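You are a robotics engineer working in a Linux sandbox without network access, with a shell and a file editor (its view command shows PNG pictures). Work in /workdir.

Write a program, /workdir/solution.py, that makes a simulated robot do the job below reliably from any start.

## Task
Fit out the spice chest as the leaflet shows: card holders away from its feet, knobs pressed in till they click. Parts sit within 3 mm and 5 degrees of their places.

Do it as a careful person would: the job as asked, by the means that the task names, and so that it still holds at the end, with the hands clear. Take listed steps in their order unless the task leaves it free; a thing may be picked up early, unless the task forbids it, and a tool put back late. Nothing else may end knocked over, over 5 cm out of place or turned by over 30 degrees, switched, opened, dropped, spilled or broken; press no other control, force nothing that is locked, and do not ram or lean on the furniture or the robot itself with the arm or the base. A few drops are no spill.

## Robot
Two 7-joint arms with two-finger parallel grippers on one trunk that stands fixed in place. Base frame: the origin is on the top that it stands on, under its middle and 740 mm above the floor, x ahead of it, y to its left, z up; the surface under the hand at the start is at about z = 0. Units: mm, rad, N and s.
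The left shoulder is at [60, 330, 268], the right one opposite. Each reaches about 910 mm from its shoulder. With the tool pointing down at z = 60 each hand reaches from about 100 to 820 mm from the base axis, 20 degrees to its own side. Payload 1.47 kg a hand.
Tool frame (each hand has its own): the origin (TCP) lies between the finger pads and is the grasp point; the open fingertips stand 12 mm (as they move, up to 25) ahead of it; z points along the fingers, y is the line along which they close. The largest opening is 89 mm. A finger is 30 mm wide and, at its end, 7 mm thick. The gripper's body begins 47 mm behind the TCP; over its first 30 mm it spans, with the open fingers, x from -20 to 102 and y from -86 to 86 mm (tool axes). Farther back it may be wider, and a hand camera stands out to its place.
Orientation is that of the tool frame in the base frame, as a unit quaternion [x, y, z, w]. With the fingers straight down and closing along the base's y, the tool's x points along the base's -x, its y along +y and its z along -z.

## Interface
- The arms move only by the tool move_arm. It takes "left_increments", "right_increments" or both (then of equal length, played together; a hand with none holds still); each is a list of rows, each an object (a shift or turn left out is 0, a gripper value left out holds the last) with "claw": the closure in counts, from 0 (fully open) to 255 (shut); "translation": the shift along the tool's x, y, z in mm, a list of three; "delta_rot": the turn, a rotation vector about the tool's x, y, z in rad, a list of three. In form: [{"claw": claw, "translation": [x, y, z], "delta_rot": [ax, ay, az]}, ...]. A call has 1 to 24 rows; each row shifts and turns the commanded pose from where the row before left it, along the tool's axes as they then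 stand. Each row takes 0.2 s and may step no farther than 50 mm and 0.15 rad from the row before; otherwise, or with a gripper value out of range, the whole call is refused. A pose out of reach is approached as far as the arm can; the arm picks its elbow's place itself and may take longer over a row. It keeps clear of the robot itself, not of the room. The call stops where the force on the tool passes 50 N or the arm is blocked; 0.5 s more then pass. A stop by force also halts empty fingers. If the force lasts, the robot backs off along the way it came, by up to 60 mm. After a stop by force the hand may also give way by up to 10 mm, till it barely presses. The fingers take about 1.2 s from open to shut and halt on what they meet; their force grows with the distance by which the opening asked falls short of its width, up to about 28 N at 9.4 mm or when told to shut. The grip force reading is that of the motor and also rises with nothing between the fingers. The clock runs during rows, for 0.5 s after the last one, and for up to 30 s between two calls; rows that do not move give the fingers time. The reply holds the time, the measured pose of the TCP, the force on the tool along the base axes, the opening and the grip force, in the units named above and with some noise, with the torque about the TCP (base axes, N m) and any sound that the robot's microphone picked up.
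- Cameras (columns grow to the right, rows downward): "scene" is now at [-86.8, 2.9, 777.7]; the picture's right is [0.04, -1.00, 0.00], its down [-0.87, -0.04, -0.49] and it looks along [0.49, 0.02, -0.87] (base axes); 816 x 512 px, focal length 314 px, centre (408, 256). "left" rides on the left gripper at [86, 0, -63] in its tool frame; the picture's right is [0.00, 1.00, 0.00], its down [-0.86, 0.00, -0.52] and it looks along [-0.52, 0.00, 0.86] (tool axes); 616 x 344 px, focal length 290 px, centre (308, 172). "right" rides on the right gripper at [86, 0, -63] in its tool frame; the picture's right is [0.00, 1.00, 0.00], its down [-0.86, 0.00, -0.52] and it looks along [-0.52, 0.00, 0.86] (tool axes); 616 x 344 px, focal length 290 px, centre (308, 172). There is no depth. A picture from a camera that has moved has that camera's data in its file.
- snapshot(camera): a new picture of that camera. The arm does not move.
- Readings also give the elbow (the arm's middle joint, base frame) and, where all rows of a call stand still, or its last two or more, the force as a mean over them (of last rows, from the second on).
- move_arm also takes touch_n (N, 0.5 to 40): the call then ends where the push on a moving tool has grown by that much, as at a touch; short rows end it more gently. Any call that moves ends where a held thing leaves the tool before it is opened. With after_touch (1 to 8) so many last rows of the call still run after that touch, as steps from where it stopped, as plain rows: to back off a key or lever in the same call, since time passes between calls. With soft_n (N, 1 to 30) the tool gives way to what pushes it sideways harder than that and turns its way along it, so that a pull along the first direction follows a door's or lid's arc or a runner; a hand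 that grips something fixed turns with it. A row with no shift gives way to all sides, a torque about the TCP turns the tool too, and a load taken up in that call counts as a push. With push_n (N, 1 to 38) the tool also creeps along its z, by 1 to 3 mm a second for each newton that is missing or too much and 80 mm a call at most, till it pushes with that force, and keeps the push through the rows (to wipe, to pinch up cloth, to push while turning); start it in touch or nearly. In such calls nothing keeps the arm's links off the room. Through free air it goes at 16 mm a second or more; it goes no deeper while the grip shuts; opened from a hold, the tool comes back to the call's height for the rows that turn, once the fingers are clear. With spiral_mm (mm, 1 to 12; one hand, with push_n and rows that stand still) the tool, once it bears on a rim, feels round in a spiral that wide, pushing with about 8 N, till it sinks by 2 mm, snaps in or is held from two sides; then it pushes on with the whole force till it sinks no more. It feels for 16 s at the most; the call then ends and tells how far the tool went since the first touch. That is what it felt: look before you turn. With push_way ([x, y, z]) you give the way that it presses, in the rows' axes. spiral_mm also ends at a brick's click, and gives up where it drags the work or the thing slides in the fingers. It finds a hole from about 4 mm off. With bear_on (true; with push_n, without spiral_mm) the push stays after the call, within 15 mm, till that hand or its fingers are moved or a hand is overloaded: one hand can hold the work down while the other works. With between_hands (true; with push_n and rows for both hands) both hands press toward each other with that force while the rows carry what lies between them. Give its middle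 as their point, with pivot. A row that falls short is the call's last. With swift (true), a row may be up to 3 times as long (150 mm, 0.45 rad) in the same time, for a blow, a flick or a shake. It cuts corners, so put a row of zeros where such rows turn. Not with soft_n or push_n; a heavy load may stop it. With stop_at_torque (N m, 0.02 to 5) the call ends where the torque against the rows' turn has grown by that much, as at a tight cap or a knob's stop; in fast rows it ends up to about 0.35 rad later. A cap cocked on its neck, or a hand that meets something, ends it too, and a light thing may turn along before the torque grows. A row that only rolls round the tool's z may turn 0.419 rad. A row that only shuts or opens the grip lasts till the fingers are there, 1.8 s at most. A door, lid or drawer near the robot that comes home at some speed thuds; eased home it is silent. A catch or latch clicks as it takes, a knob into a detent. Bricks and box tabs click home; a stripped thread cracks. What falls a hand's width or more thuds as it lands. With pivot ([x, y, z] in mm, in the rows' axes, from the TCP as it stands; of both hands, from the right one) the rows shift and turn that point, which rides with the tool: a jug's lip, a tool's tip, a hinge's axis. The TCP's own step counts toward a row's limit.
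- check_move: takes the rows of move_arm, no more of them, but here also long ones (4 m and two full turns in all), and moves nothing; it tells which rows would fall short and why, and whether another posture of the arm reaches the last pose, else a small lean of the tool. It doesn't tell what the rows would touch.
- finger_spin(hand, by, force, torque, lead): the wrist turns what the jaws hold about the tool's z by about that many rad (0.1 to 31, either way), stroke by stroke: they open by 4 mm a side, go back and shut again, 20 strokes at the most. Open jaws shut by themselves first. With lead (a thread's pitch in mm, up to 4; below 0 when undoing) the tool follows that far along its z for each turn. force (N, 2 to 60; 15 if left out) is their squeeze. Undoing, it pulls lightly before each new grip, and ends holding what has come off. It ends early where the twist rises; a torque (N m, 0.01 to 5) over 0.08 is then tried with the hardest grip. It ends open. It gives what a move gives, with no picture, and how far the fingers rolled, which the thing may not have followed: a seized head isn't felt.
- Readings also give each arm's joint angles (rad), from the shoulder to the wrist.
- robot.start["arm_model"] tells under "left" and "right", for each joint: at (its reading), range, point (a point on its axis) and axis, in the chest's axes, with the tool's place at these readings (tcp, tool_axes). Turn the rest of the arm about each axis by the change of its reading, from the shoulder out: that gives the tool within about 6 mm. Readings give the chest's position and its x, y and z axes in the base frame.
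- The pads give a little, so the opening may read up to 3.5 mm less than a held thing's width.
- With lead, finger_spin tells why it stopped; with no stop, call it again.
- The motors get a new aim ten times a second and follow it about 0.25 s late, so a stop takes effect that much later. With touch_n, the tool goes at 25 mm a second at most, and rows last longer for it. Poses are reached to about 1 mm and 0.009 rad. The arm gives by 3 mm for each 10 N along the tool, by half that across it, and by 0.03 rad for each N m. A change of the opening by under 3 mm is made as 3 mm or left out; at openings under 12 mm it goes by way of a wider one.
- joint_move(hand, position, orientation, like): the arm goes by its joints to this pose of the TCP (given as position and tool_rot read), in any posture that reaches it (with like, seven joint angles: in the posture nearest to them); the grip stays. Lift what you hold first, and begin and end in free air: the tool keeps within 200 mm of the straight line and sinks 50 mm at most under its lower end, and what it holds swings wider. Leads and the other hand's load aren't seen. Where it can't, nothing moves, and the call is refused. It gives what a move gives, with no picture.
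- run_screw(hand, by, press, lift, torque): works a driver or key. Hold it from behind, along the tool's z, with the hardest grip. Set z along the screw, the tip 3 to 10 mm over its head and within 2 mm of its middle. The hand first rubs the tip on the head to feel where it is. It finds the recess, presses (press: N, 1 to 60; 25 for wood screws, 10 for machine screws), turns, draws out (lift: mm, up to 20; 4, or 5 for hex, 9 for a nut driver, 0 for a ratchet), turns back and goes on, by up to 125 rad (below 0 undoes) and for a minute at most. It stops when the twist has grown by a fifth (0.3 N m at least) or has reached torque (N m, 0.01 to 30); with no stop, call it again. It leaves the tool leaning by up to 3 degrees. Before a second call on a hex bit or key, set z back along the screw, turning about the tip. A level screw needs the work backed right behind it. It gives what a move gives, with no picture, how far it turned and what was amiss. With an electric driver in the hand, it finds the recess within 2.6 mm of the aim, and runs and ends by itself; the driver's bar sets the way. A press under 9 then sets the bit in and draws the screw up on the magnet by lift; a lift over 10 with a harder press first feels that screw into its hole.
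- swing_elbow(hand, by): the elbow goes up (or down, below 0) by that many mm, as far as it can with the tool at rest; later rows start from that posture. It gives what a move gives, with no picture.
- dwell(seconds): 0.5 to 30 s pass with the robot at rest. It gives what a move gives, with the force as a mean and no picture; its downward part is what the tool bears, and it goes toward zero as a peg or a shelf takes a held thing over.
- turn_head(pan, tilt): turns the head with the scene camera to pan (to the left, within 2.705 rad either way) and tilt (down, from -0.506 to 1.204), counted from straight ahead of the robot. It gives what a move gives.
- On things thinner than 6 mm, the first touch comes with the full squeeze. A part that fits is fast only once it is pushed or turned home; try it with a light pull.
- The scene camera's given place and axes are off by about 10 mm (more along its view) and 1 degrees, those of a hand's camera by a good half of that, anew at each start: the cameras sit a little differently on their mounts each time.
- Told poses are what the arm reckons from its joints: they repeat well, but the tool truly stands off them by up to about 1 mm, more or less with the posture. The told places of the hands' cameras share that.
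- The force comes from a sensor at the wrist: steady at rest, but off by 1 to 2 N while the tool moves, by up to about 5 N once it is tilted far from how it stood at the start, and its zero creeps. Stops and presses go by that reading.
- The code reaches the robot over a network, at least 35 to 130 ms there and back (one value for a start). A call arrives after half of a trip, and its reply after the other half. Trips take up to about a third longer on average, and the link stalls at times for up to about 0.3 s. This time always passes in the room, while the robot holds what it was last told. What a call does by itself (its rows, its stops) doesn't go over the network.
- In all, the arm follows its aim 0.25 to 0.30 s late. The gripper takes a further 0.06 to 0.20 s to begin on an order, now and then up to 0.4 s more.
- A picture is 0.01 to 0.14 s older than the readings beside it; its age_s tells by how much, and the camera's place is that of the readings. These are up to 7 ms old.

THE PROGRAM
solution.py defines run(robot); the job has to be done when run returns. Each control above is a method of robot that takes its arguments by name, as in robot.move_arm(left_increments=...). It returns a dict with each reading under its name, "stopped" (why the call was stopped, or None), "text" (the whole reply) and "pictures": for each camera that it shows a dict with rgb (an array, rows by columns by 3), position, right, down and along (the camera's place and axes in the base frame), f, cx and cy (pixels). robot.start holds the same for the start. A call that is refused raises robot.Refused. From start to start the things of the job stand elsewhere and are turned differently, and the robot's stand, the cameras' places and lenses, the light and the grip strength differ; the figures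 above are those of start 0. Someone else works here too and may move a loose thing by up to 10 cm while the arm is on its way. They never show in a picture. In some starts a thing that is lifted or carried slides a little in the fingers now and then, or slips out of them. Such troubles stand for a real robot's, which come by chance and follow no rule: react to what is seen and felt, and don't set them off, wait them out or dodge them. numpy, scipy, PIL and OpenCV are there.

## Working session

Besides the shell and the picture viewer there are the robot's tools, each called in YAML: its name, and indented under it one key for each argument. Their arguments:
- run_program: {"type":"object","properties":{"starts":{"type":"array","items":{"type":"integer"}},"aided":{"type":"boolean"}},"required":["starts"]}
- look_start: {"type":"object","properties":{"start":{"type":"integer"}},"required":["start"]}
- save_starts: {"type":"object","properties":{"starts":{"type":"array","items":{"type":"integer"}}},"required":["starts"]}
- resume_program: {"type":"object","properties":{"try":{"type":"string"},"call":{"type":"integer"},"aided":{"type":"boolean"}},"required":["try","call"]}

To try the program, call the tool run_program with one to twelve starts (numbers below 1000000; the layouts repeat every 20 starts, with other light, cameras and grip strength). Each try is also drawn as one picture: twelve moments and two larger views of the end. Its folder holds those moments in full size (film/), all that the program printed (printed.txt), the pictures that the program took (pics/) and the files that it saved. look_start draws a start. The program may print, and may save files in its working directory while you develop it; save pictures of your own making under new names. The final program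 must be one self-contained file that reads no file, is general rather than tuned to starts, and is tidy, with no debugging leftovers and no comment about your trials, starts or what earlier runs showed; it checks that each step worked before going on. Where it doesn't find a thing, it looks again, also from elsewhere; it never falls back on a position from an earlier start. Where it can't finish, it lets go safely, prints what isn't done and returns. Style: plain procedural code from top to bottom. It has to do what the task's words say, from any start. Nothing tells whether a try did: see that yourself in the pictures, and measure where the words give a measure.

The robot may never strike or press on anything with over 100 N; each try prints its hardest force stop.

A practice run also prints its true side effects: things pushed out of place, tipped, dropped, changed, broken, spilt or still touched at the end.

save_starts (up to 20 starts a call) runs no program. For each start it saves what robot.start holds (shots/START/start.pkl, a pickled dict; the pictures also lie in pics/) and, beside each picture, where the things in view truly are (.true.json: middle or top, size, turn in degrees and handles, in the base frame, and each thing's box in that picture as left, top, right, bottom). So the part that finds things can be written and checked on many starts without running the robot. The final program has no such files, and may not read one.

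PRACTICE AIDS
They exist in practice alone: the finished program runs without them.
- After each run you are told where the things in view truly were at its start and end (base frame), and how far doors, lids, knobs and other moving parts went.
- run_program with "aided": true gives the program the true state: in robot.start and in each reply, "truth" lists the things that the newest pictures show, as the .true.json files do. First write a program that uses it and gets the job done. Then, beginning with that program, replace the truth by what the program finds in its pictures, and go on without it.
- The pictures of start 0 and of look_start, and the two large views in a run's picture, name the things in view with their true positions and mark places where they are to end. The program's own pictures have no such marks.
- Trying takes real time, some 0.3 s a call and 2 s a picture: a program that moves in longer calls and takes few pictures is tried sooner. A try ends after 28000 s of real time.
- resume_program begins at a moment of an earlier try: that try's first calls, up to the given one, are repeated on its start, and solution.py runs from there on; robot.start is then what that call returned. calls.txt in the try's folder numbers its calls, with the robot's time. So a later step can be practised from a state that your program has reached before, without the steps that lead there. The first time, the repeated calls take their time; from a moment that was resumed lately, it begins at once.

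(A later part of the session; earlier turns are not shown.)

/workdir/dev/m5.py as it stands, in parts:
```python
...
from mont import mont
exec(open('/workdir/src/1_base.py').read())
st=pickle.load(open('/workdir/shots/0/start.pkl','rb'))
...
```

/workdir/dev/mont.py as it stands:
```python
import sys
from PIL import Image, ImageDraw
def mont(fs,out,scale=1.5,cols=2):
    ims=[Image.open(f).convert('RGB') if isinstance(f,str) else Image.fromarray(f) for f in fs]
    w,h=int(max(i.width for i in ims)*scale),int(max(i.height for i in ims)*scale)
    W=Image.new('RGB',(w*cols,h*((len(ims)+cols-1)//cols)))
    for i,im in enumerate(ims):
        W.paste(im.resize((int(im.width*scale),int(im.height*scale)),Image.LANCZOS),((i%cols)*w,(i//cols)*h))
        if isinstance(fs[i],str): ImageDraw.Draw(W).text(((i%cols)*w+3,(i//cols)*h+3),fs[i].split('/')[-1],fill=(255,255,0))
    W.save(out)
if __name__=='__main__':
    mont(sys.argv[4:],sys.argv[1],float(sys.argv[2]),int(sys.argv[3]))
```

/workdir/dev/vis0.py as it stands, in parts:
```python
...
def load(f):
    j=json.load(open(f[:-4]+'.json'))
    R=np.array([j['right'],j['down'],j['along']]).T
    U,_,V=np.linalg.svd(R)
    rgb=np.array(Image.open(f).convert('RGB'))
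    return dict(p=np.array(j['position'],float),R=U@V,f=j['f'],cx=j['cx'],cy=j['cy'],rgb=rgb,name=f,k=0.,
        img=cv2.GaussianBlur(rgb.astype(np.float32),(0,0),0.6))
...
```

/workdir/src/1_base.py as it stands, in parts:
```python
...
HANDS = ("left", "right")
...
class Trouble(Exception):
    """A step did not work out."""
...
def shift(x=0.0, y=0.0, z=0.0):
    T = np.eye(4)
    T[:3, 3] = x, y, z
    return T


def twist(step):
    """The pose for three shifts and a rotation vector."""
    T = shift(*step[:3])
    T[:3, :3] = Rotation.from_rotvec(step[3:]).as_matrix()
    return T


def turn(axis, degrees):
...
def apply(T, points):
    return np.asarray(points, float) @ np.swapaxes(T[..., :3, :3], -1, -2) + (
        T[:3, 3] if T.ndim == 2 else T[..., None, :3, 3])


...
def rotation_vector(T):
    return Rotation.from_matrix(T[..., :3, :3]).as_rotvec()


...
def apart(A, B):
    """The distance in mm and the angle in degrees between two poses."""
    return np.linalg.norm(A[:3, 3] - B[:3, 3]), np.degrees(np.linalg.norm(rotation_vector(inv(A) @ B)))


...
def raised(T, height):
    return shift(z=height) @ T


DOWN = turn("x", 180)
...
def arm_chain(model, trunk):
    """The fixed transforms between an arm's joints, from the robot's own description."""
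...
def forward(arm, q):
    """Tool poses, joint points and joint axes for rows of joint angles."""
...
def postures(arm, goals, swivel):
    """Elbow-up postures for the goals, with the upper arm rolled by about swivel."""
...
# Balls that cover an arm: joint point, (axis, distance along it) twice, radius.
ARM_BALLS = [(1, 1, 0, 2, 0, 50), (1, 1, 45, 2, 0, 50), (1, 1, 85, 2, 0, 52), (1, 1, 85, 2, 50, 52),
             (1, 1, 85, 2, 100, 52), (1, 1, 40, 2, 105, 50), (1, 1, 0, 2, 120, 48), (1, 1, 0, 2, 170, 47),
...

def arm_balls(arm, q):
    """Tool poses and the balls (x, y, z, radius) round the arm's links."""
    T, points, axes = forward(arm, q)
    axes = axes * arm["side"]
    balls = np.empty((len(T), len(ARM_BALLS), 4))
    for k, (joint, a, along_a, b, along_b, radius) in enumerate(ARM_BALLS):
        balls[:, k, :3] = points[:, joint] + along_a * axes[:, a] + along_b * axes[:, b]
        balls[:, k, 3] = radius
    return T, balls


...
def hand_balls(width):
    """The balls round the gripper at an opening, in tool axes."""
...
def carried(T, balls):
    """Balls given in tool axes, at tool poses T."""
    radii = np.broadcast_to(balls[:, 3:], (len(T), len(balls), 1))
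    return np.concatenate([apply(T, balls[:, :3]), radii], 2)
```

View /workdir/pics/a.png

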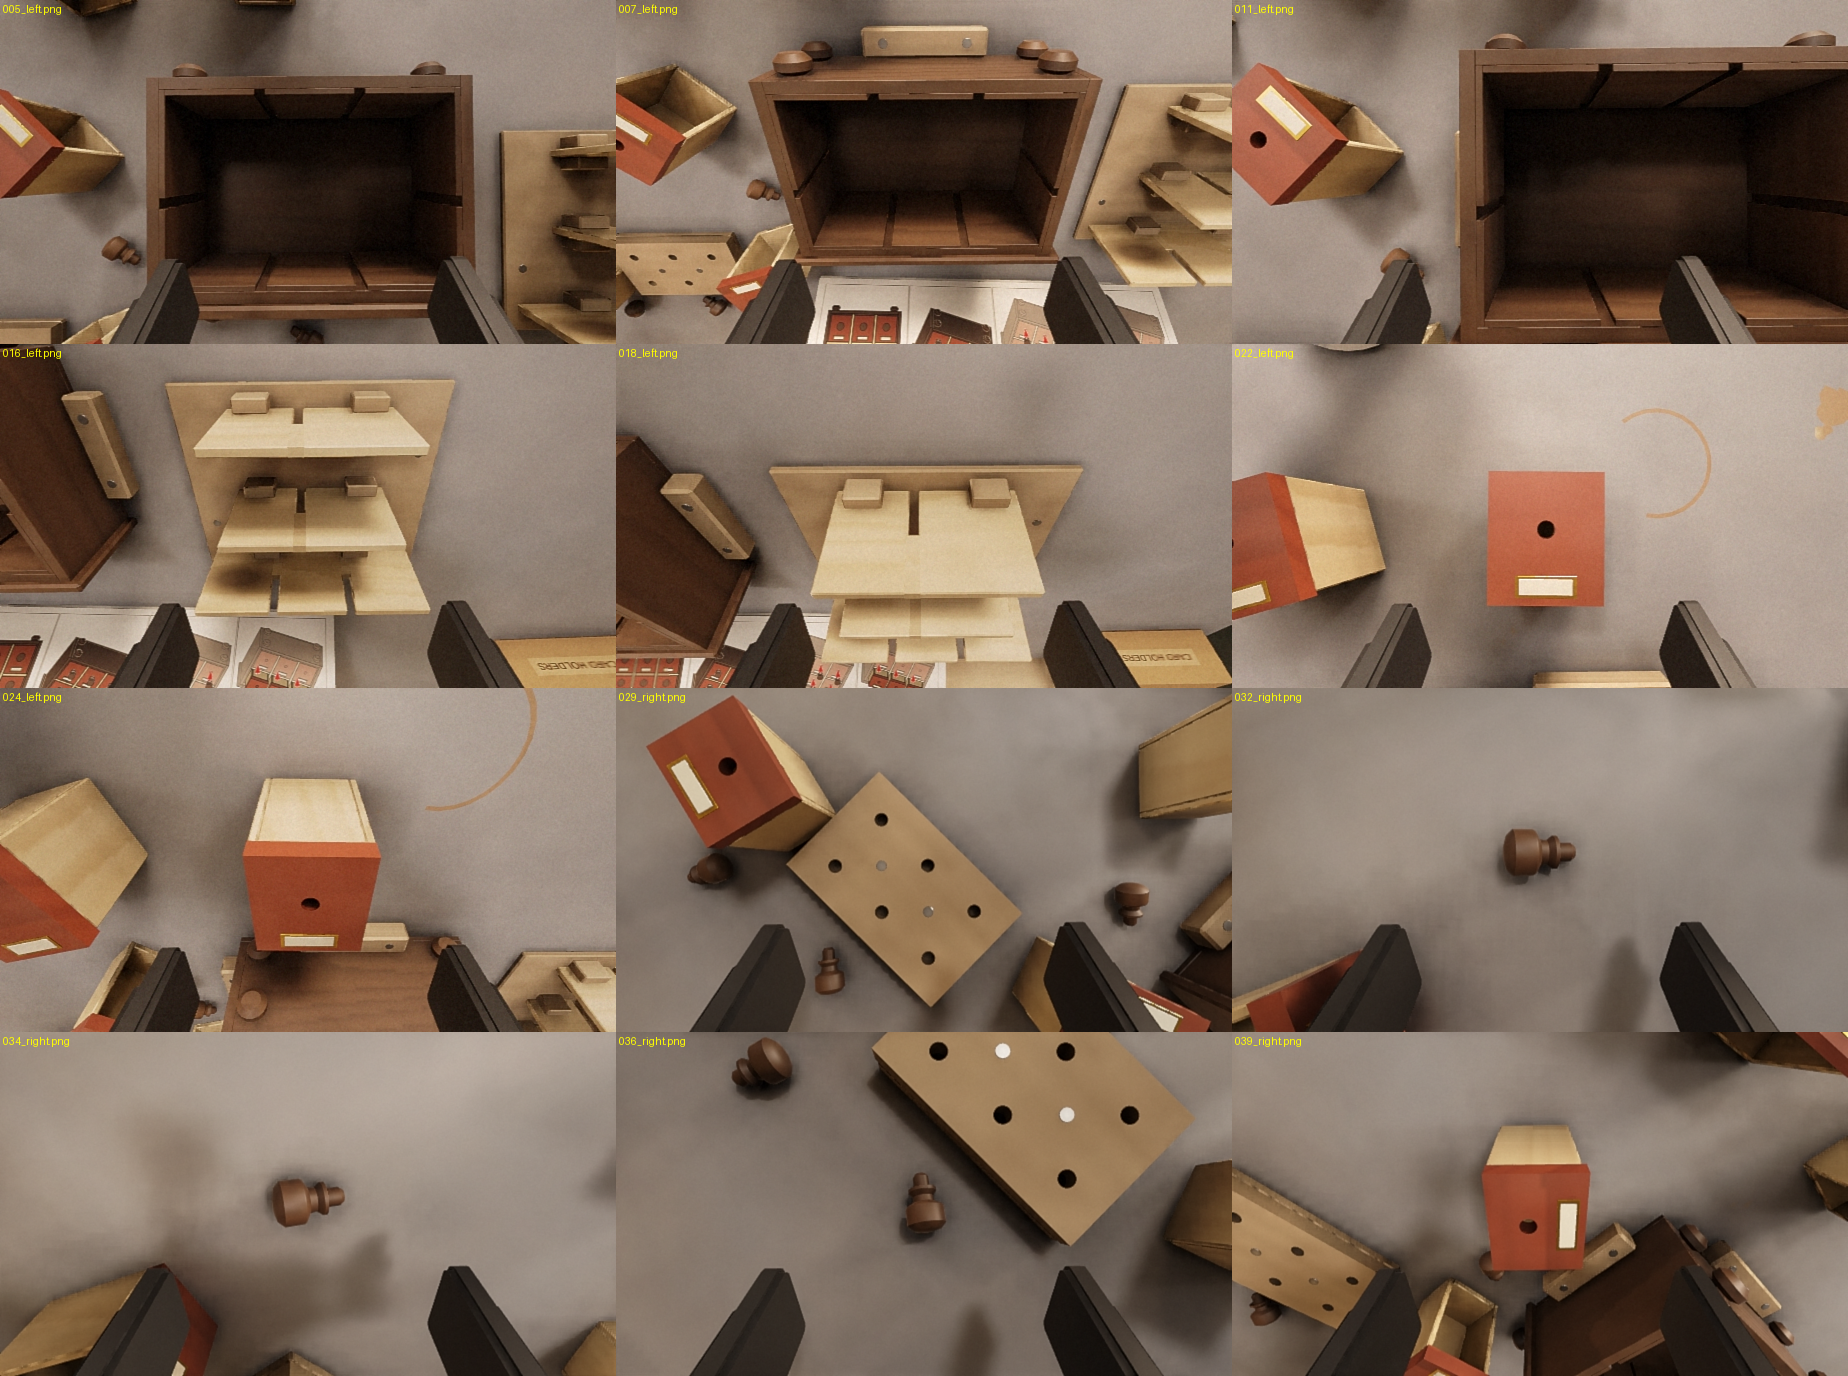

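View /workdir/pics/b.png

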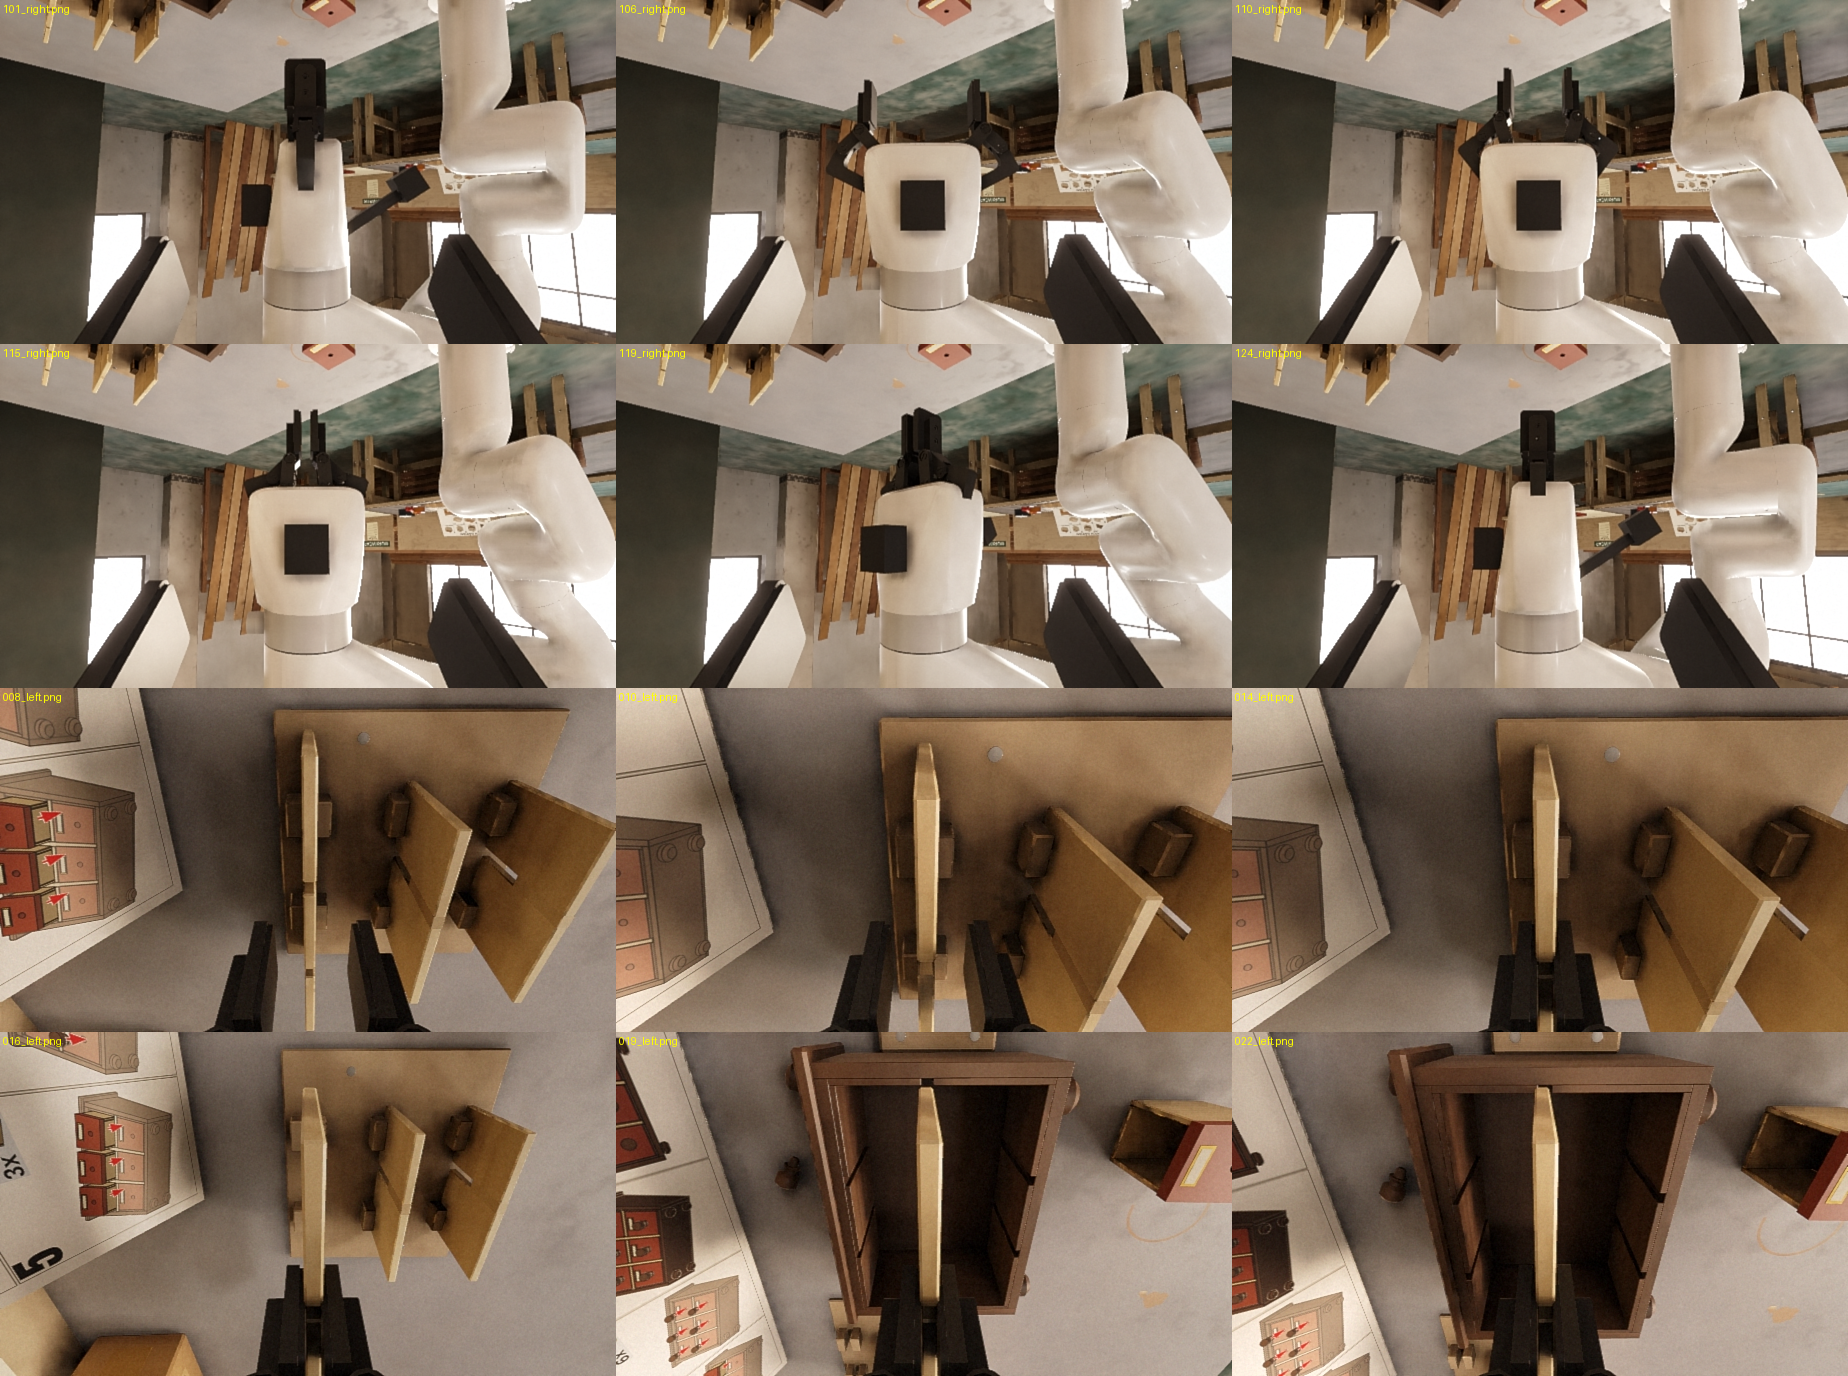

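```bash
cd /workdir && python3 - <<'E'
s=open('src/1_base.py').read()
a=s.index('ARM_BALLS = ['); b=s.index('def arm_balls')
s=s[:a]+'''ARM_BALLS = [(1, 1, 0, 2, 0, 50), (1, 1, 40, 2, 0, 50), (1, 1, 78, 2, 0, 52), (1, 1, 78, 2, 50, 52),
             (1, 1, 78, 2, 100, 52), (1, 1, 40, 2, 105, 50), (1, 1, 0, 2, 120, 48), (1, 1, 0, 2, 170, 47),
             (1, 1, 0, 2, 215, 47), (1, 1, 20, 2, 260, 50), (3, 3, 25, 2, 0, 47), (3, 3, -25, 2, 0, 45),
             (3, 3, -72, 2, 0, 45), (4, 3, -72, 4, -300, 45), (4, 3, -30, 4, -270, 47), (4, 3, 0, 4, -255, 45),
             (4, 3, 0, 4, -210, 44), (4, 3, 0, 4, -165, 44), (4, 5, -35, 4, -115, 40), (4, 5, -62, 4, -60, 38),
             (5, 5, -55, 6, 0, 42), (5, 5, -5, 6, 0, 46), (6, 5, 0, 6, -105, 48), (6, 5, 0, 6, -55, 46),
             (6, 5, 0, 6, -5, 44)]


'''+s[b:]
open('src/1_base.py','w').write(s)
E
python3 - <<'E'
import sys,pickle,time,numpy as np
sys.path.insert(0,'/workdir/src')
exec(open('/workdir/src/1_base.py').read())
st=pickle.load(open('/workdir/shots/0/start.pkl','rb'))
print([k for k in st])
np.set_printoptions(precision=2,suppress=True,linewidth=150)
for h in HANDS:
    arm=arm_chain(st['arm_model'][h],shift(0,0,268))
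    print(arm['range'].T,arm['side'],arm['shoulder'])
    T,P,A=forward(arm,st[h+'_joint angles']); print(T[0][:3,3],st[h+'_position'])
    T,P,A=forward(arm,[0,-0.9,0,2.1,0,1.94,0]); print(T[0],P[0])
    G=np.array([shift(x,y,100)@turn('z',a)@DOWN for x in (200,400,600) for y in (-300,0,300) for a in (0,90,180,270)])
    for sw in (0,.8):
        t=time.time(); q,ok=postures(arm,G,sw); print(time.time()-t,ok.astype(int)); print(q[16:20])
E
for i in 0 2 6; do python3 - <<E
import pickle,numpy as np
st=pickle.load(open('/workdir/shots/$i/start.pkl','rb'))
print({k:v for k,v in st.items() if k not in ('pictures','text','arm_model')})
E
done
```

```text
['stopped', 'text', 'clock', 'left_position', 'left_tool_rot', 'left_contact_force', 'left_torque', 'left_grip_width', 'left_gripper_force', 'left_joint angles', 'left_elbow', 'right_position', 'right_tool_rot', 'right_contact_force', 'right_torque', 'right_grip_width', 'right_gripper_force', 'right_joint angles', 'right_elbow', 'chest position', 'chest axes', 'head pan, tilt', 'pictures', 'arm_model']
[[-3.05 -2.02 -3.05 -0.05 -3.05 -1.66 -3.05]
 [ 3.05  2.06  3.05  3.16  3.05  3.11  3.05]] -1.0 [ 60. 330. 268.]
[474.05 404.1  371.76] [473.9, 403.4, 371.4]
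[[  1.     0.     0.   230.63]
 [  0.    -1.    -0.   330.12]
 [  0.     0.    -1.   440.96]
 [  0.     0.     0.     1.  ]] [[  60.    330.    268.  ]
 [  60.    330.    268.  ]
 [-169.55  330.    450.2 ]
 [-136.92  330.01  491.33]
 [ 154.22  330.    687.62]
 [ 154.22  330.    687.62]
 [ 230.38  330.07  590.76]]
0.009322166442871094 [1 1 1 1 1 1 1 1 0 0 0 0 1 1 1 1 1 1 1 1 1 1 0 1 0 0 0 0 1 1 1 1 1 1 0 1]
[[ 0.77  0.19  0.    2.2   0.    0.75  0.77]
 [ 0.77  0.19  0.    2.2   0.    0.75  2.34]
 [ 0.77  0.19 -0.    2.2   0.    0.75 -2.37]
 [ 0.77  0.19  0.    2.2   0.    0.75 -0.8 ]]
0.010019779205322266 [1 0 1 1 1 1 1 1 0 0 0 0 0 0 0 0 1 1 1 1 1 1 0 1 0 0 0 0 1 1 1 1 1 1 1 1]
[[-0.01  0.28  0.8   2.19 -0.29  0.77  0.98]
 [-0.01  0.28  0.8   2.19 -0.29  0.77  2.55]
 [-0.01  0.28  0.8   2.19 -0.28  0.77 -2.16]
 [-0.01  0.28  0.8   2.19 -0.28  0.77 -0.59]]
[[-3.05 -2.02 -3.05 -0.05 -3.05 -1.66 -3.05]
 [ 3.05  2.06  3.05  3.16  3.05  3.11  3.05]] 1.0 [  60. -330.  268.]
[382.86 -82.92 295.15] [383.2, -82.5, 295.0]
[[   1.      0.      0.    230.69]
 [   0.     -1.      0.   -330.03]
 [   0.     -0.     -1.    440.94]
 [   0.      0.      0.      1.  ]] [[  60.   -330.    268.  ]
 [  60.   -330.    268.  ]
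 [-169.51 -329.96  450.17]
 [-136.89 -330.    491.3 ]
 [ 154.22 -330.    687.68]
 [ 154.22 -330.    687.68]
 [ 230.38 -330.02  590.74]]
0.00949549674987793 [0 0 0 0 1 1 1 1 1 1 1 1 1 1 0 1 1 1 1 1 1 1 1 1 1 1 0 1 1 1 1 1 0 0 0 0]
[[ 0.77  0.19  0.    2.2  -0.    0.75  0.77]
 [ 0.77  0.19 -0.    2.2  -0.    0.75 -0.8 ]
 [ 0.77  0.19 -0.    2.2  -0.    0.75 -2.37]
 [ 0.77  0.19  0.    2.2  -0.    0.75  2.34]]
0.008725404739379883 [0 0 0 0 1 1 1 1 1 1 1 0 1 1 0 1 1 1 1 1 0 0 0 0 1 1 1 1 1 1 1 1 0 0 0 0]
[[-0.01  0.28  0.8   2.19 -0.28  0.77  0.98]
 [-0.01  0.28  0.8   2.19 -0.28  0.77 -0.59]
 [-0.01  0.28  0.8   2.19 -0.28  0.77 -2.16]
 [-0.01  0.28  0.8   2.19 -0.28  0.77  2.55]]
{'stopped': None, 'clock': 0.0, 'left_position': [473.9, 403.4, 371.4], 'left_tool_rot': [0.001, 1.0, 0.0, 0.0], 'left_contact_force': [0.0, 0.0, 0.0], 'left_torque': [0.0, 0.0, 0.0], 'left_grip_width': 88.7, 'left_gripper_force': 0.0, 'left_joint angles': [-1.187, -0.307, 0.841, 1.824, 0.229, 1.525, 2.761], 'left_elbow': [75.0, 264.1, 558.2], 'right_position': [383.2, -82.5, 295.0], 'right_tool_rot': [0.001, 1.0, 0.0, 0.001], 'right_contact_force': [0.0, 0.0, 0.0], 'right_torque': [0.0, 0.0, 0.0], 'right_grip_width': 88.7, 'right_gripper_force': 0.1, 'right_joint angles': [0.791, -0.246, -0.122, 2.103, -0.033, 1.283, -2.457], 'right_elbow': [50.0, -349.1, 565.1], 'chest position': [-0.0, 0.1, 268.0], 'chest axes': [[1.0, 0.0002, 0.0], [-0.0002, 1.0, 0.0], [0.0, 0.0, 1.0]], 'head pan, tilt': [0.04, 1.059]}
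{'stopped': None, 'clock': 0.0, 'left_position': [376.1, 269.6, 303.1], 'left_tool_rot': [0.0, 1.0, -0.001, 0.001], 'left_contact_force': [0.0, 0.0, 0.0], 'left_torque': [0.0, 0.0, 0.0], 'left_grip_width': 88.9, 'left_gripper_force': 0.1, 'left_joint angles': [0.695, -0.593, -0.387, 2.318, -0.216, 1.384, -2.731], 'left_elbow': [-22.0, 423.9, 538.1], 'right_position': [386.6, -60.2, 302.2], 'right_tool_rot': [-0.001, 1.0, 0.0, 0.0], 'right_contact_force': [0.0, 0.0, 0.0], 'right_torque': [0.0, 0.0, 0.0], 'right_grip_width': 88.9, 'right_gripper_force': 0.1, 'right_joint angles': [0.614, -0.188, 0.07, 2.03, 0.012, 1.3, -2.464], 'right_elbow': [54.9, -329.0, 565.9], 'chest position': [0.1, -0.1, 267.9], 'chest axes': [[1.0, 0.0, 0.0], [0.0, 1.0, 0.0], [0.0, 0.0, 1.0]], 'head pan, tilt': [0.021, 1.049]}
{'stopped': None, 'clock': 0.0, 'left_position': [341.6, 489.6, 376.0], 'left_tool_rot': [0.0, 1.0, 0.001, 0.001], 'left_contact_force': [0.0, 0.0, 0.0], 'left_torque': [0.0, 0.0, 0.0], 'left_grip_width': 88.8, 'left_gripper_force': 0.0, 'left_joint angles': [-0.986, -0.546, 0.328, 2.087, 0.169, 1.574, 2.438], 'left_elbow': [14.1, 229.0, 543.9], 'right_position': [390.6, 25.1, 371.2], 'right_tool_rot': [0.0, 1.0, 0.0, 0.0], 'right_contact_force': [0.0, 0.0, 0.0], 'right_torque': [0.0, 0.0, 0.0], 'right_grip_width': 88.8, 'right_gripper_force': 0.0, 'right_joint angles': [0.709, 0.037, 0.115, 1.588, -0.005, 1.518, -2.318], 'right_elbow': [104.0, -284.1, 559.0], 'chest position': [0.2, -0.0, 268.0], 'chest axes': [[1.0, -0.0002, 0.0], [0.0002, 1.0, 0.0], [0.0, 0.0, 1.0]], 'head pan, tilt': [0.466, 1.131]}
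```

```bash
cd /workdir && python3 dev/mont.py pics/a.png 1.1 2 runs/008_start0/pics/{005,009}_scene.png runs/008_start10/pics/{005,009}_scene.png runs/008_start6/pics/{005,009}_scene.png
```

```text
(no output)
```

View /workdir/pics/a.png

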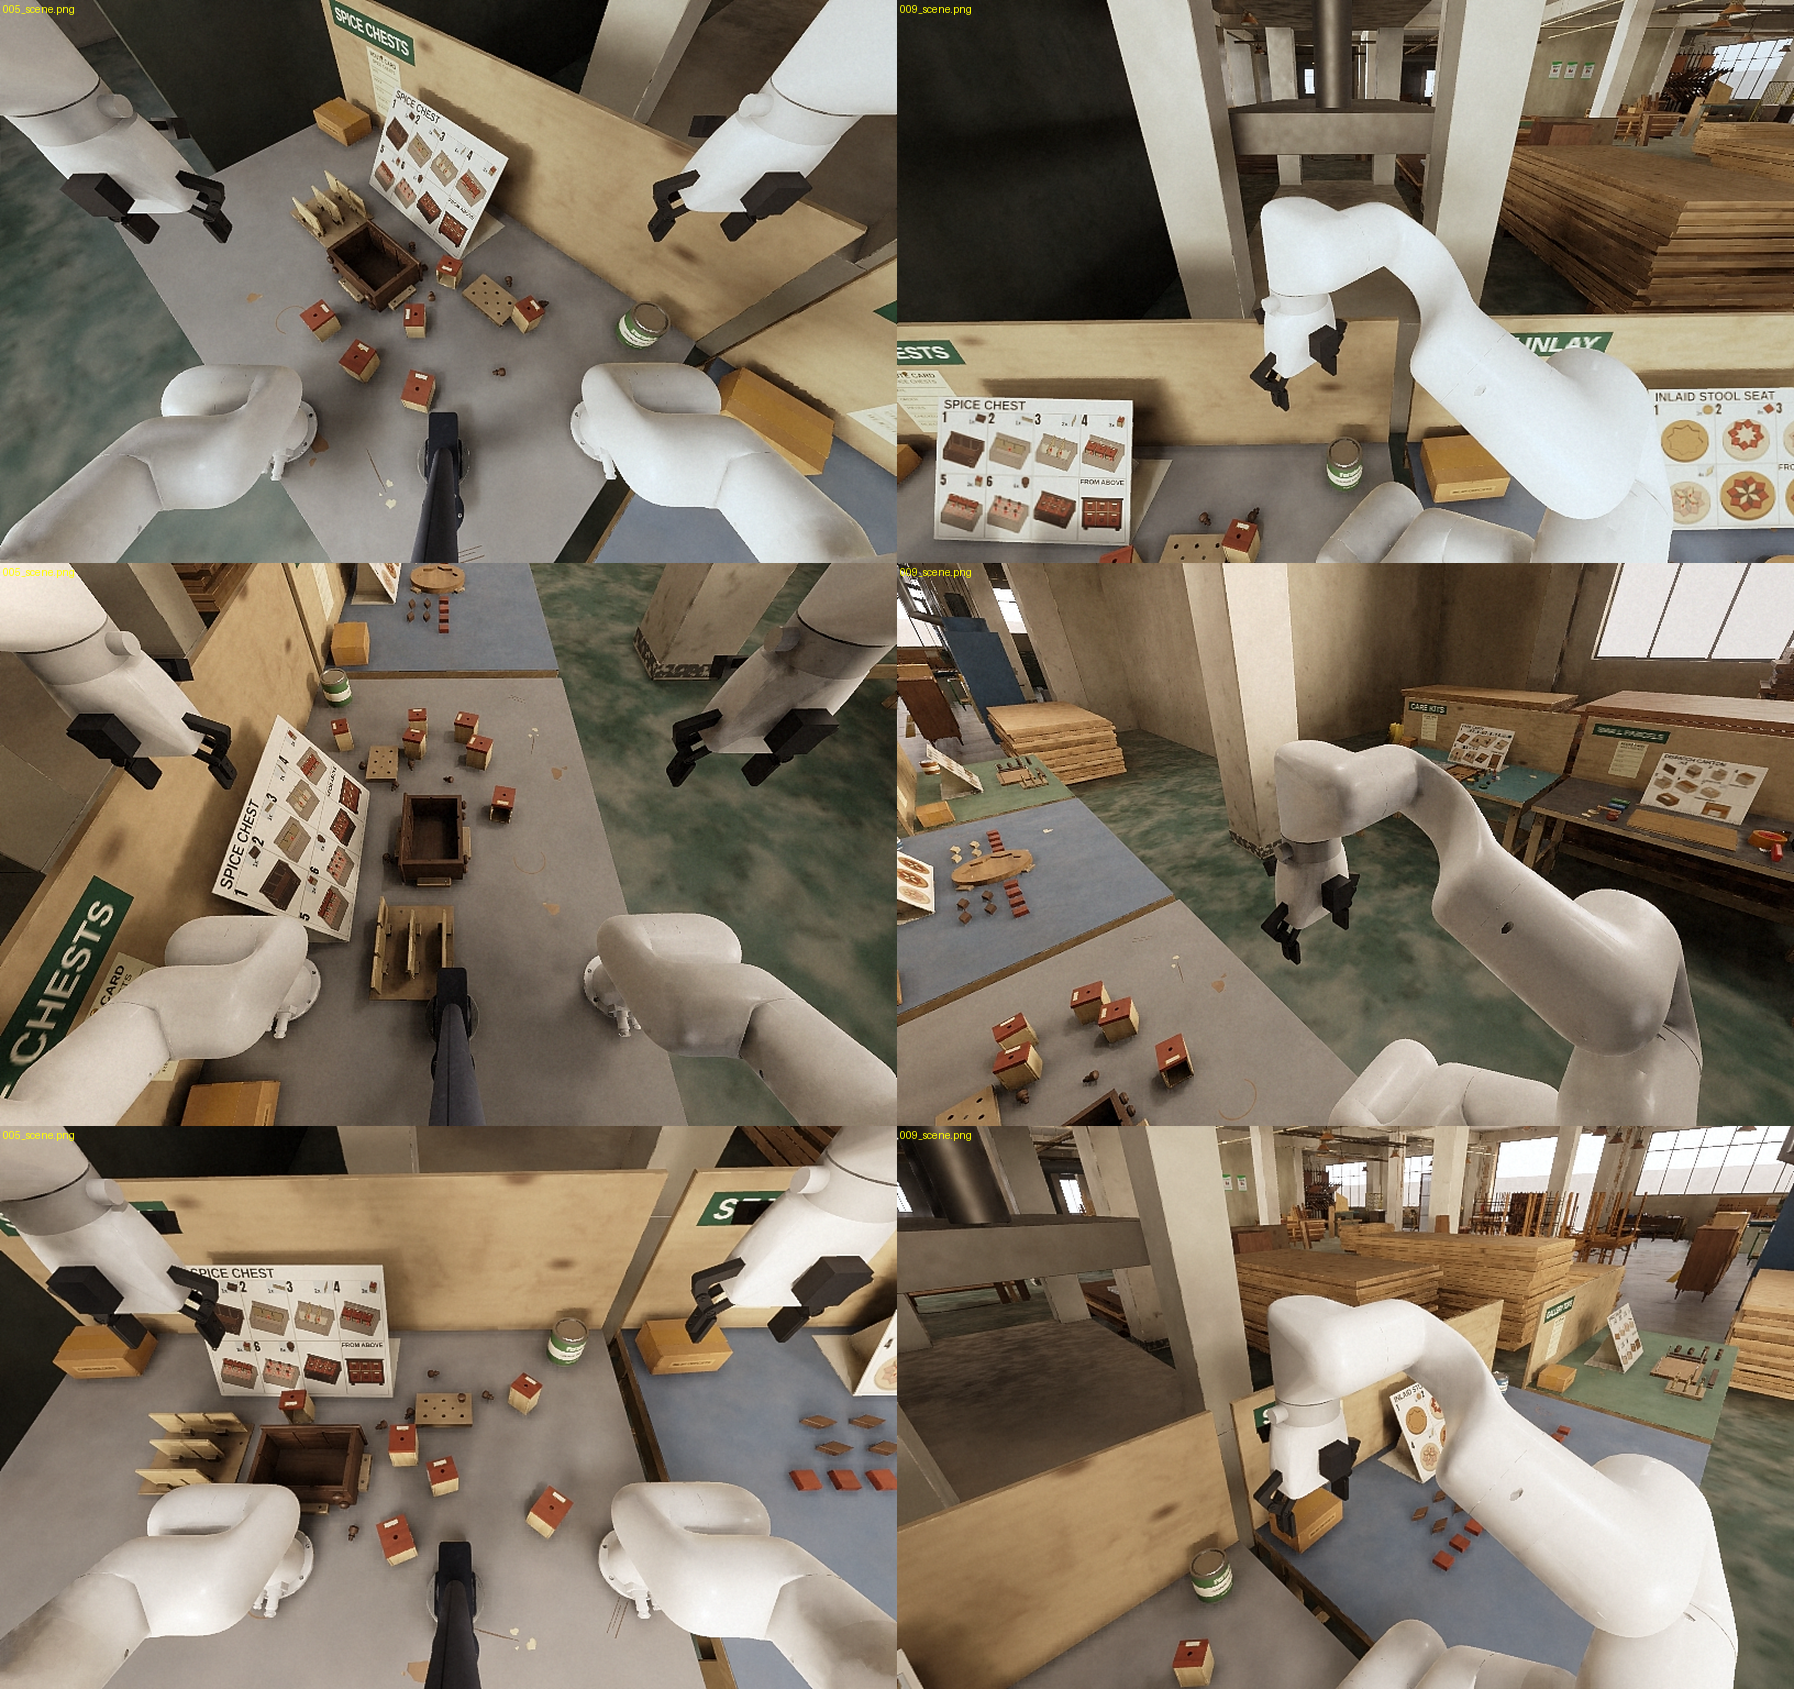

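```bash
cd /workdir && cat > src/2_world.py <<'E'


# ---------------------------------------------------------------- the things

RIM = 80.0
HEIGHT = 74.0
COLUMNS = (-60.0, 0.0, 60.0)
ROWS = {"deep drawer": -23.0, "shallow drawer": 37.0}
DEPTHS = {"deep drawer": 61.0, "shallow drawer": 45.0}
HOLES = {"deep drawer": -4.5, "shallow drawer": -3.3}
DIVIDERS = ("long divider", "short divider")
DRAWERS = tuple(ROWS)
# The knob's outline from its tip to its crown: height above the shoulder it seats on, and radius.
KNOB = np.array([(-7, 0), (-7, 2.3), (-5.5, 3.75), (0, 3.75), (0, 7), (2.5, 7), (4, 5), (8, 5), (11, 9.5),
                 (19, 9.5), (22, 6), (23, 0)], float)
KNOB_HEAD = 15.0
KNOB_TILT = 76.0


def drawer_boxes(depth):
    x, y = 26.5, depth / 2
    return [(-x, x, -y, y, -10, 0, "red"), (-x + 1, x - 1, -y + 1, y - 1, -HEIGHT, -10, "wood")]


def chest_boxes():
    boxes = [(-97.5, 97.5, -64.5, 70.5, 0, 6), (-105, 105, 70.5, 78.5, 0, 84),
             (-97.5, 97.5, -64.5, -57.5, 0, RIM), (-97.5, 97.5, 63.5, 70.5, 0, RIM),
             (-97.5, -90.5, -64.5, 70.5, 0, RIM), (90.5, 97.5, -64.5, 70.5, 0, RIM)]
    for x0, x1 in ((-91, -33.3), (-26.7, 26.7), (33.3, 91)):
        boxes += [(x0, x1, -58, -54, 0, RIM), (x0, x1, 60, 64, 0, RIM)]
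    for y0, y1 in ((-58, 7.7), (14.3, 64)):
        boxes += [(-91, -87, y0, y1, 0, RIM), (87, 91, y0, y1, 0, RIM)]
    return [box + ("dark",) for box in boxes]


# Each thing as boxes (x from, to, y from, to, z from, to, colour). A part's origin is the middle of its top.
SHAPES = {
    "chest": chest_boxes(),
    "long divider": [(-90, 90, -3, 3, -HEIGHT, -37, "wood")] + [
        (x0, x1, -3, 3, -38, 0, "wood") for x0, x1 in ((-90, -33.3), (-26.7, 26.7), (33.3, 90))],
    "short divider": [(-60, 60, -3, 3, -37, 0, "wood")] + [
        (x0, x1, -3, 3, -HEIGHT, -36, "wood") for x0, x1 in ((-60, 4.7), (11.3, 60))],
    "deep drawer": drawer_boxes(DEPTHS["deep drawer"]),
    "shallow drawer": drawer_boxes(DEPTHS["shallow drawer"]),
    "knob": [(-7, 7, -7, 7, -5, 22, "dark")],
    "rack": [(-99, 99, -85, 85, 0, 6, "wood")] + [
        (x - 12, x + 12, y + s - 5, y + s + 5, 0, 22, "wood") for x in (-43, 43) for y in (-65, 0, 65) for s in (-8.5, 8.5)],
    "block": [(-65, 65, -42, 42, 0, 20, "wood")],
    "leaflet": [(-220, 220, 0, 300, -4, 0, "white")],
}
# What else the arms have to keep clear of, around a thing.
BULK = {
    "chest": [(-82, 82, -79, -64, 0, 76), (-115, 115, -42, 42, 0, 22), (-42, 42, -82, 96, 0, 22)],
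    "leaflet": [(-220, 220, 100, 300, -70, 0)],
}

S = {}        # the robot, its latest readings, its arms and what is known about its cameras
THINGS = []   # each with its kind and pose; a held one also with its hand and its pose in that hand


def new_thing(kind, pose):
    THINGS.append({"kind": kind, "pose": pose, "hand": None, "done": False})
    return THINGS[-1]


def of_kind(*kinds):
    return [thing for thing in THINGS if thing["kind"] in kinds]


def solid(pose, box, radius=0.0):
    """A box with rounded edges: the way into its axes, half its size, and the radius."""
    low, high = np.array(box[0:6:2], float), np.array(box[1:6:2], float)
    return inv(pose @ shift(*(low + high) / 2)), (high - low) / 2, radius


def solids_of(kind, pose):
    return [solid(pose, box) for box in SHAPES[kind] + BULK.get(kind, [])]


def obstacles(hand, without=None):
    """All that this hand's arm must not touch."""
    solids = [solid(np.eye(4), (-150, 25, -15, 15, 0, 800), 20)]
    solids += [solid(shift(*arm["shoulder"][:2]), (0, 0, 0, 0, 0, 110), 68) for arm in S["arms"].values()]
    for thing in THINGS:
        if thing is not without and thing["hand"] != hand:
            solids += solids_of(thing["kind"], thing["pose"])
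    solids += S.get("room", [])
    other = HANDS[hand == "left"]
    T, balls = arm_balls(S["arms"][other], joints(other))
    balls = np.vstack([balls[0], carried(T, np.array([(0, 0, -10, 60), (0, 0, -90, 85), (90, 0, -80, 35.0)]))[0]])
    return solids + [solid(shift(*ball[:3]), (0,) * 6, ball[3] + 15) for ball in balls]


def clearance(balls, solids, enough=60.0):
    """For each row of balls, the smallest gap to the table and the solids, up to enough."""
    gap = np.minimum((balls[..., 2] - balls[..., 3]).min(1), enough)
    middle = balls[..., :3].mean(1)
    extent = (np.linalg.norm(balls[..., :3] - middle[:, None], axis=2) + balls[..., 3]).max(1)
    for into, half, radius in solids:
        rough = np.linalg.norm(np.maximum(np.abs(apply(into, middle)) - half, 0), axis=1) - radius - extent
        near = np.flatnonzero(rough < gap)
        if len(near):
            outside = np.maximum(np.abs(apply(into, balls[near, :, :3])) - half, 0)
            gap[near] = np.minimum(gap[near], (np.linalg.norm(outside, axis=2) - radius - balls[near, :, 3]).min(1))
    return gap


def part_balls(kind, pose):
    """Small balls spread through a part."""
    balls = []
    for box in SHAPES[kind]:
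        steps = [np.linspace(a + 2.9, b - 2.9, int((b - a) / 22) + 2) for a, b in zip(box[0:6:2], box[1:6:2])]
        balls += itertools.product(*steps, [2.9])
    return carried(pose[None], np.array(balls))[0]
E
cat > src/3_motion.py <<'E'


# ---------------------------------------------------------------- moving

PARKED = np.array([0.0, -0.9, 0.0, 2.1, 0.0, 1.94, 0.0])
OPEN = 88.7


class Lost(Trouble):
    """The held part has left the fingers."""


def order(control, **arguments):
    """Calls a control and keeps its readings."""
    reply = getattr(S["robot"], control)(**arguments)
    S["reply"] = reply
    for thing in THINGS:
        if thing["hand"]:
            thing["pose"] = tool(thing["hand"]) @ thing["held"]
    if reply["stopped"]: log("   stop:", reply["stopped"][:110]) #D
    return reply


def tool(hand):
    T = shift(*S["reply"][hand + "_position"])
    T[:3, :3] = Rotation.from_quat(S["reply"][hand + "_tool_rot"]).as_matrix()
    return T


def joints(hand):
    return np.array(S["reply"][hand + "_joint angles"])


def opening(hand):
    return S["reply"][hand + "_grip_width"]


def force(hand):
    return np.array(S["reply"].get(hand + "_mean force", S["reply"][hand + "_contact_force"]))


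def load_of(hand):
    return next((thing for thing in THINGS if thing["hand"] == hand), None)


def check_load(hand):
    thing = load_of(hand)
    if thing and ("left the tool" in (S["reply"]["stopped"] or "") or opening(hand) < 2):
        thing["hand"] = None
        raise Lost(f"the {thing['kind']} slipped out of the fingers")


def between(A, B, pace=45.0):
    """Poses on the straight way from A to B, each no more than one row from the last."""
    spin = rotation_vector(inv(A) @ B)
    count = int(max(apart(A, B)[0] / pace, np.linalg.norm(spin) / 0.14)) + 1
    way = []
    for share in np.arange(1, count + 1) / count:
        way.append(A @ twist(np.r_[0, 0, 0, spin * share]))
        way[-1][:3, 3] = A[:3, 3] + (B - A)[:3, 3] * share
    return way


def glide(hand, *poses, pace=30.0, rest=0, **options):
    """Moves the tool straight through the poses. Gives the reason why it stopped short, if it did."""
    way = [tool(hand)]
    for pose in poses:
        way += between(way[-1], pose, pace)
    steps = [inv(a) @ b for a, b in zip(way, way[1:])] + [np.eye(4)] * rest
    rows = [{"translation": step[:3, 3].tolist(), "delta_rot": rotation_vector(step).tolist()} for step in steps]
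    for first in range(0, len(rows), 24):
        stopped = order("move_arm", **{hand + "_increments": rows[first:first + 24]}, **options)["stopped"]
        check_load(hand)
        if stopped:
            return stopped
    return None


def set_fingers(hand, width):
    claw = int(np.clip(round((OPEN - width) / 0.349), 0, 255))
    order("move_arm", **{hand + "_increments": [{"claw": claw}]})


def arm_gap(hand, q, solids):
    return clearance(arm_balls(S["arms"][hand], q)[1], solids)


def reach(hand, goals, solids):
    """The best posture for each tool pose and its cost, which is infinite where there is none."""
    arm = S["arms"][hand]
    best, costs = np.zeros((len(goals), 7)), np.full(len(goals), np.inf)
    for swivel in (0.0, 0.5, -0.5, 1.0, -1.0):
        todo = np.flatnonzero(costs > abs(swivel) + 0.3)
        if not len(todo):
            break
        q, good = postures(arm, goals[todo], swivel)
        todo, q = todo[good], q[good]
        if len(todo):
            gap = arm_gap(hand, q, solids)
            spare = np.minimum(q - arm["range"][:, 0], arm["range"][:, 1] - q).min(1)
            cost = (abs(swivel) + np.where(gap > 12, 2 * (1 - gap / 60) ** 2, np.inf) + 6 * np.maximum(0.4 - spare, 0)
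                    + 4 * np.maximum(0.95 - q[:, 3], 0) + 3 * np.maximum(0.4 - np.abs(q[:, 5]), 0))
            better = cost < costs[todo]
            best[todo[better]], costs[todo[better]] = q[better], cost[better]
    return best, costs


def route(hand, goal):
    """Postures that lead to the goal posture with the arm, the hand and its load clear of everything."""
    arm, solids, start = S["arms"][hand], obstacles(hand), joints(hand)
    balls, load = hand_balls(opening(hand)), load_of(hand)
    if load:
        balls = np.vstack([balls, part_balls(load["kind"], load["held"])])

    def gaps(q):
        T, links = arm_balls(arm, q)
        return np.minimum(clearance(links, solids, 40), clearance(carried(T, balls), solids, 40))

    def free(a, b):
        q = np.linspace(a, b, int(np.abs((b - a) * [1, 1, 1, 1, 0.5, 0.5, 0.3]).max() / 0.03) + 3)
        need = np.minimum(*[least + 60 * np.abs(q - end)[:, :4].max(1) for end, least in zip((start, goal), ends)])
        return all((gaps(q[part]) >= np.minimum(need[part], 30)).all() for part in (slice(3, None, 7), slice(None))
                   if len(q[part]))

    ends = np.minimum(gaps(np.array([start, goal])) - 3, 20)
    if free(start, goal):
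        return [start, goal]
    chance = np.random.default_rng(0)
    for spread in (0.25, 0.5, 0.9):
        vias = start + (goal - start) * chance.random((300, 1)) + chance.normal(0, spread, (300, 7)) * [1, 1, 1, 1, .5, .5, .3]
        vias = vias[((vias > arm["range"][:, 0] + 0.15) & (vias < arm["range"][:, 1] - 0.15)).all(1)]
        T = forward(arm, vias)[0]
        vias = vias[(vias[:, 3] > 0.8) & (vias[:, 3] < 2.7) & (T[:, 2, 2] < -0.3) & (gaps(vias) >= 40)]
        vias = vias[np.argsort(np.linalg.norm(vias - start, axis=1) + np.linalg.norm(vias - goal, axis=1))][:30]
        outward = [via for via in vias if free(start, via)]
        for via in outward:
            if free(via, goal):
                return [start, via, goal]
        for second in [via for via in vias if free(via, goal)][:6]:
            for first in outward[:6]:
                if free(first, second):
                    return [start, first, second, goal]
    raise Trouble("no free way for the arm")


def legs(arm, a, b):
    """Splits a swing until the tool keeps close to the straight line in each piece."""
    path = forward(arm, np.linspace(a, b, 9))[0][:, :3, 3]
    bow = path - np.linspace(path[0], path[-1], 9)
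    if np.abs(b - a)[:6].max() < 1.2 and abs(b - a)[6] < 2.8 and np.abs(bow).max() < 80 and bow[:, 2].min() > -25:
        return [b]
    return legs(arm, a, (a + b) / 2) + legs(arm, (a + b) / 2, b)


def travel(hand, goal, pose=None):
    """Swings the arm to a posture; pose is the exact tool pose that it stands for."""
    arm, other = S["arms"][hand], HANDS[hand == "left"]
    for _ in range(4):
        way = route(hand, goal)
        stops = [q for a, b in zip(way, way[1:]) for q in legs(arm, a, b)]
        for q in stops:
            T = pose if pose is not None and q is stops[-1] else forward(arm, q)[0][0]
            try:
                stopped = order("joint_move", hand=hand, position=T[:3, 3].tolist(), like=q.tolist(),
                                orientation=Rotation.from_matrix(T[:3, :3]).as_quat().tolist())["stopped"]
            except S["robot"].Refused as refusal:
                log("   refused", str(refusal)[:200], q) #D
                raise Trouble(f"the {hand} arm cannot swing there") from refusal
            check_load(hand)
            if np.abs(joints(hand) - q).max() > 0.05: log("   posture off", joints(hand) - q, q) #D
            if stopped:
                raise Trouble(f"the {hand} arm met something")
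            if np.abs(joints(hand) - q).max() > 0.2:
                break
        else:
            return
    raise Trouble(f"the {hand} arm does not take the posture")


def go(hand, pose):
    """Brings the tool to a pose by a free way."""
    q, cost = reach(hand, pose[None], obstacles(hand))
    if not np.isfinite(cost[0]):
        raise Trouble("out of reach")
    travel(hand, q[0], pose)


def park(hand):
    if np.abs(joints(hand) - PARKED).max() > 0.15:
        travel(hand, PARKED)


def settle(hand, goal, run_up=8.0):
    """Comes down on a pose from just above, and again with the error taken out until it is met closely."""
    for _ in range(4):
        stopped = glide(hand, raised(goal, run_up), goal, pace=run_up / 2 + 0.1 if apart(tool(hand), goal)[0] < 20 else 20)
        error = inv(goal) @ tool(hand)
        log("   settle", (tool(hand) - goal)[:3, 3], rotation_vector(error) * 1000) #D
        if stopped or (np.abs((tool(hand) - goal)[:2, 3]).max() < 0.25 and np.abs(rotation_vector(error)).max() < 0.003):
            return stopped
    return None
E
cat > dev/build.py <<'E'
import sys,glob,re
# build.py [final] [extra files...]: concatenates src/*.py into solution.py
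args=sys.argv[1:]
final='final' in args
upto=[a for a in args if a.isdigit()]
fs=sorted(glob.glob('/workdir/src/[0-9]_*.py'))
if upto: fs=[f for f in fs if int(f.split('/')[-1][0])<=int(upto[0])]
s=''.join(open(f).read() for f in fs)
if final:
    s=''.join(l for l in s.splitlines(True) if not l.rstrip().endswith('#D'))
else:
    s+=open('/workdir/dev/debug.py').read()
    for a in args:
        if a.endswith('.py'): s+='\n\n'+open(a).read()
out=[a[4:] for a in args if a.startswith('out=')]
open(out[0] if out else '/workdir/solution.py','w').write(s)
print(len(s.splitlines()),'lines')
E
cat > dev/debug.py <<'E'


np.set_printoptions(precision=2, suppress=True, linewidth=170)
def log(*a):
    print("%6.1f" % S.get("reply", {}).get("clock", 0), *[("%.2f" % x if isinstance(x, (float, np.floating)) else x) for x in a], flush=True)
E
cat > dev/x1.py <<'E'
import json
LOG=[]
def snap(c):
    S['robot'].snapshot(camera=c)
    LOG.append({k:v for k,v in S['reply'].items() if k not in('pictures','text','truth','arm_model')}); LOG[-1]['cam']=c
    json.dump(LOG,open('snaps.json','w'))
def setup(robot):
    S.update(robot=robot,reply=robot.start,arms={h:arm_chain(robot.start['arm_model'][h],shift(0,0,268)) for h in HANDS})
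    C=shift(451,185)@turn('z',45)
    C=C@turn('z',-90)@np.eye(4)
    C=shift(451,185)@turn('z',-45)
    return C
E
python3 - <<'E'
import numpy as np
ex=np.array([-0.7071,-0.7071]); ey=np.array([0.7071,-0.7071])
for p in ((714,297),(668,343),(622,389),(295,290),(541,90)):
    d=np.array(p)-(451,185); print(d@ex,d@ey)
E
```

```text
-265.16249999999997 106.7721
-265.16249999999997 41.7189
-265.16249999999997 -23.3343
36.0621 -184.5531
3.5354999999999994 130.8135
```

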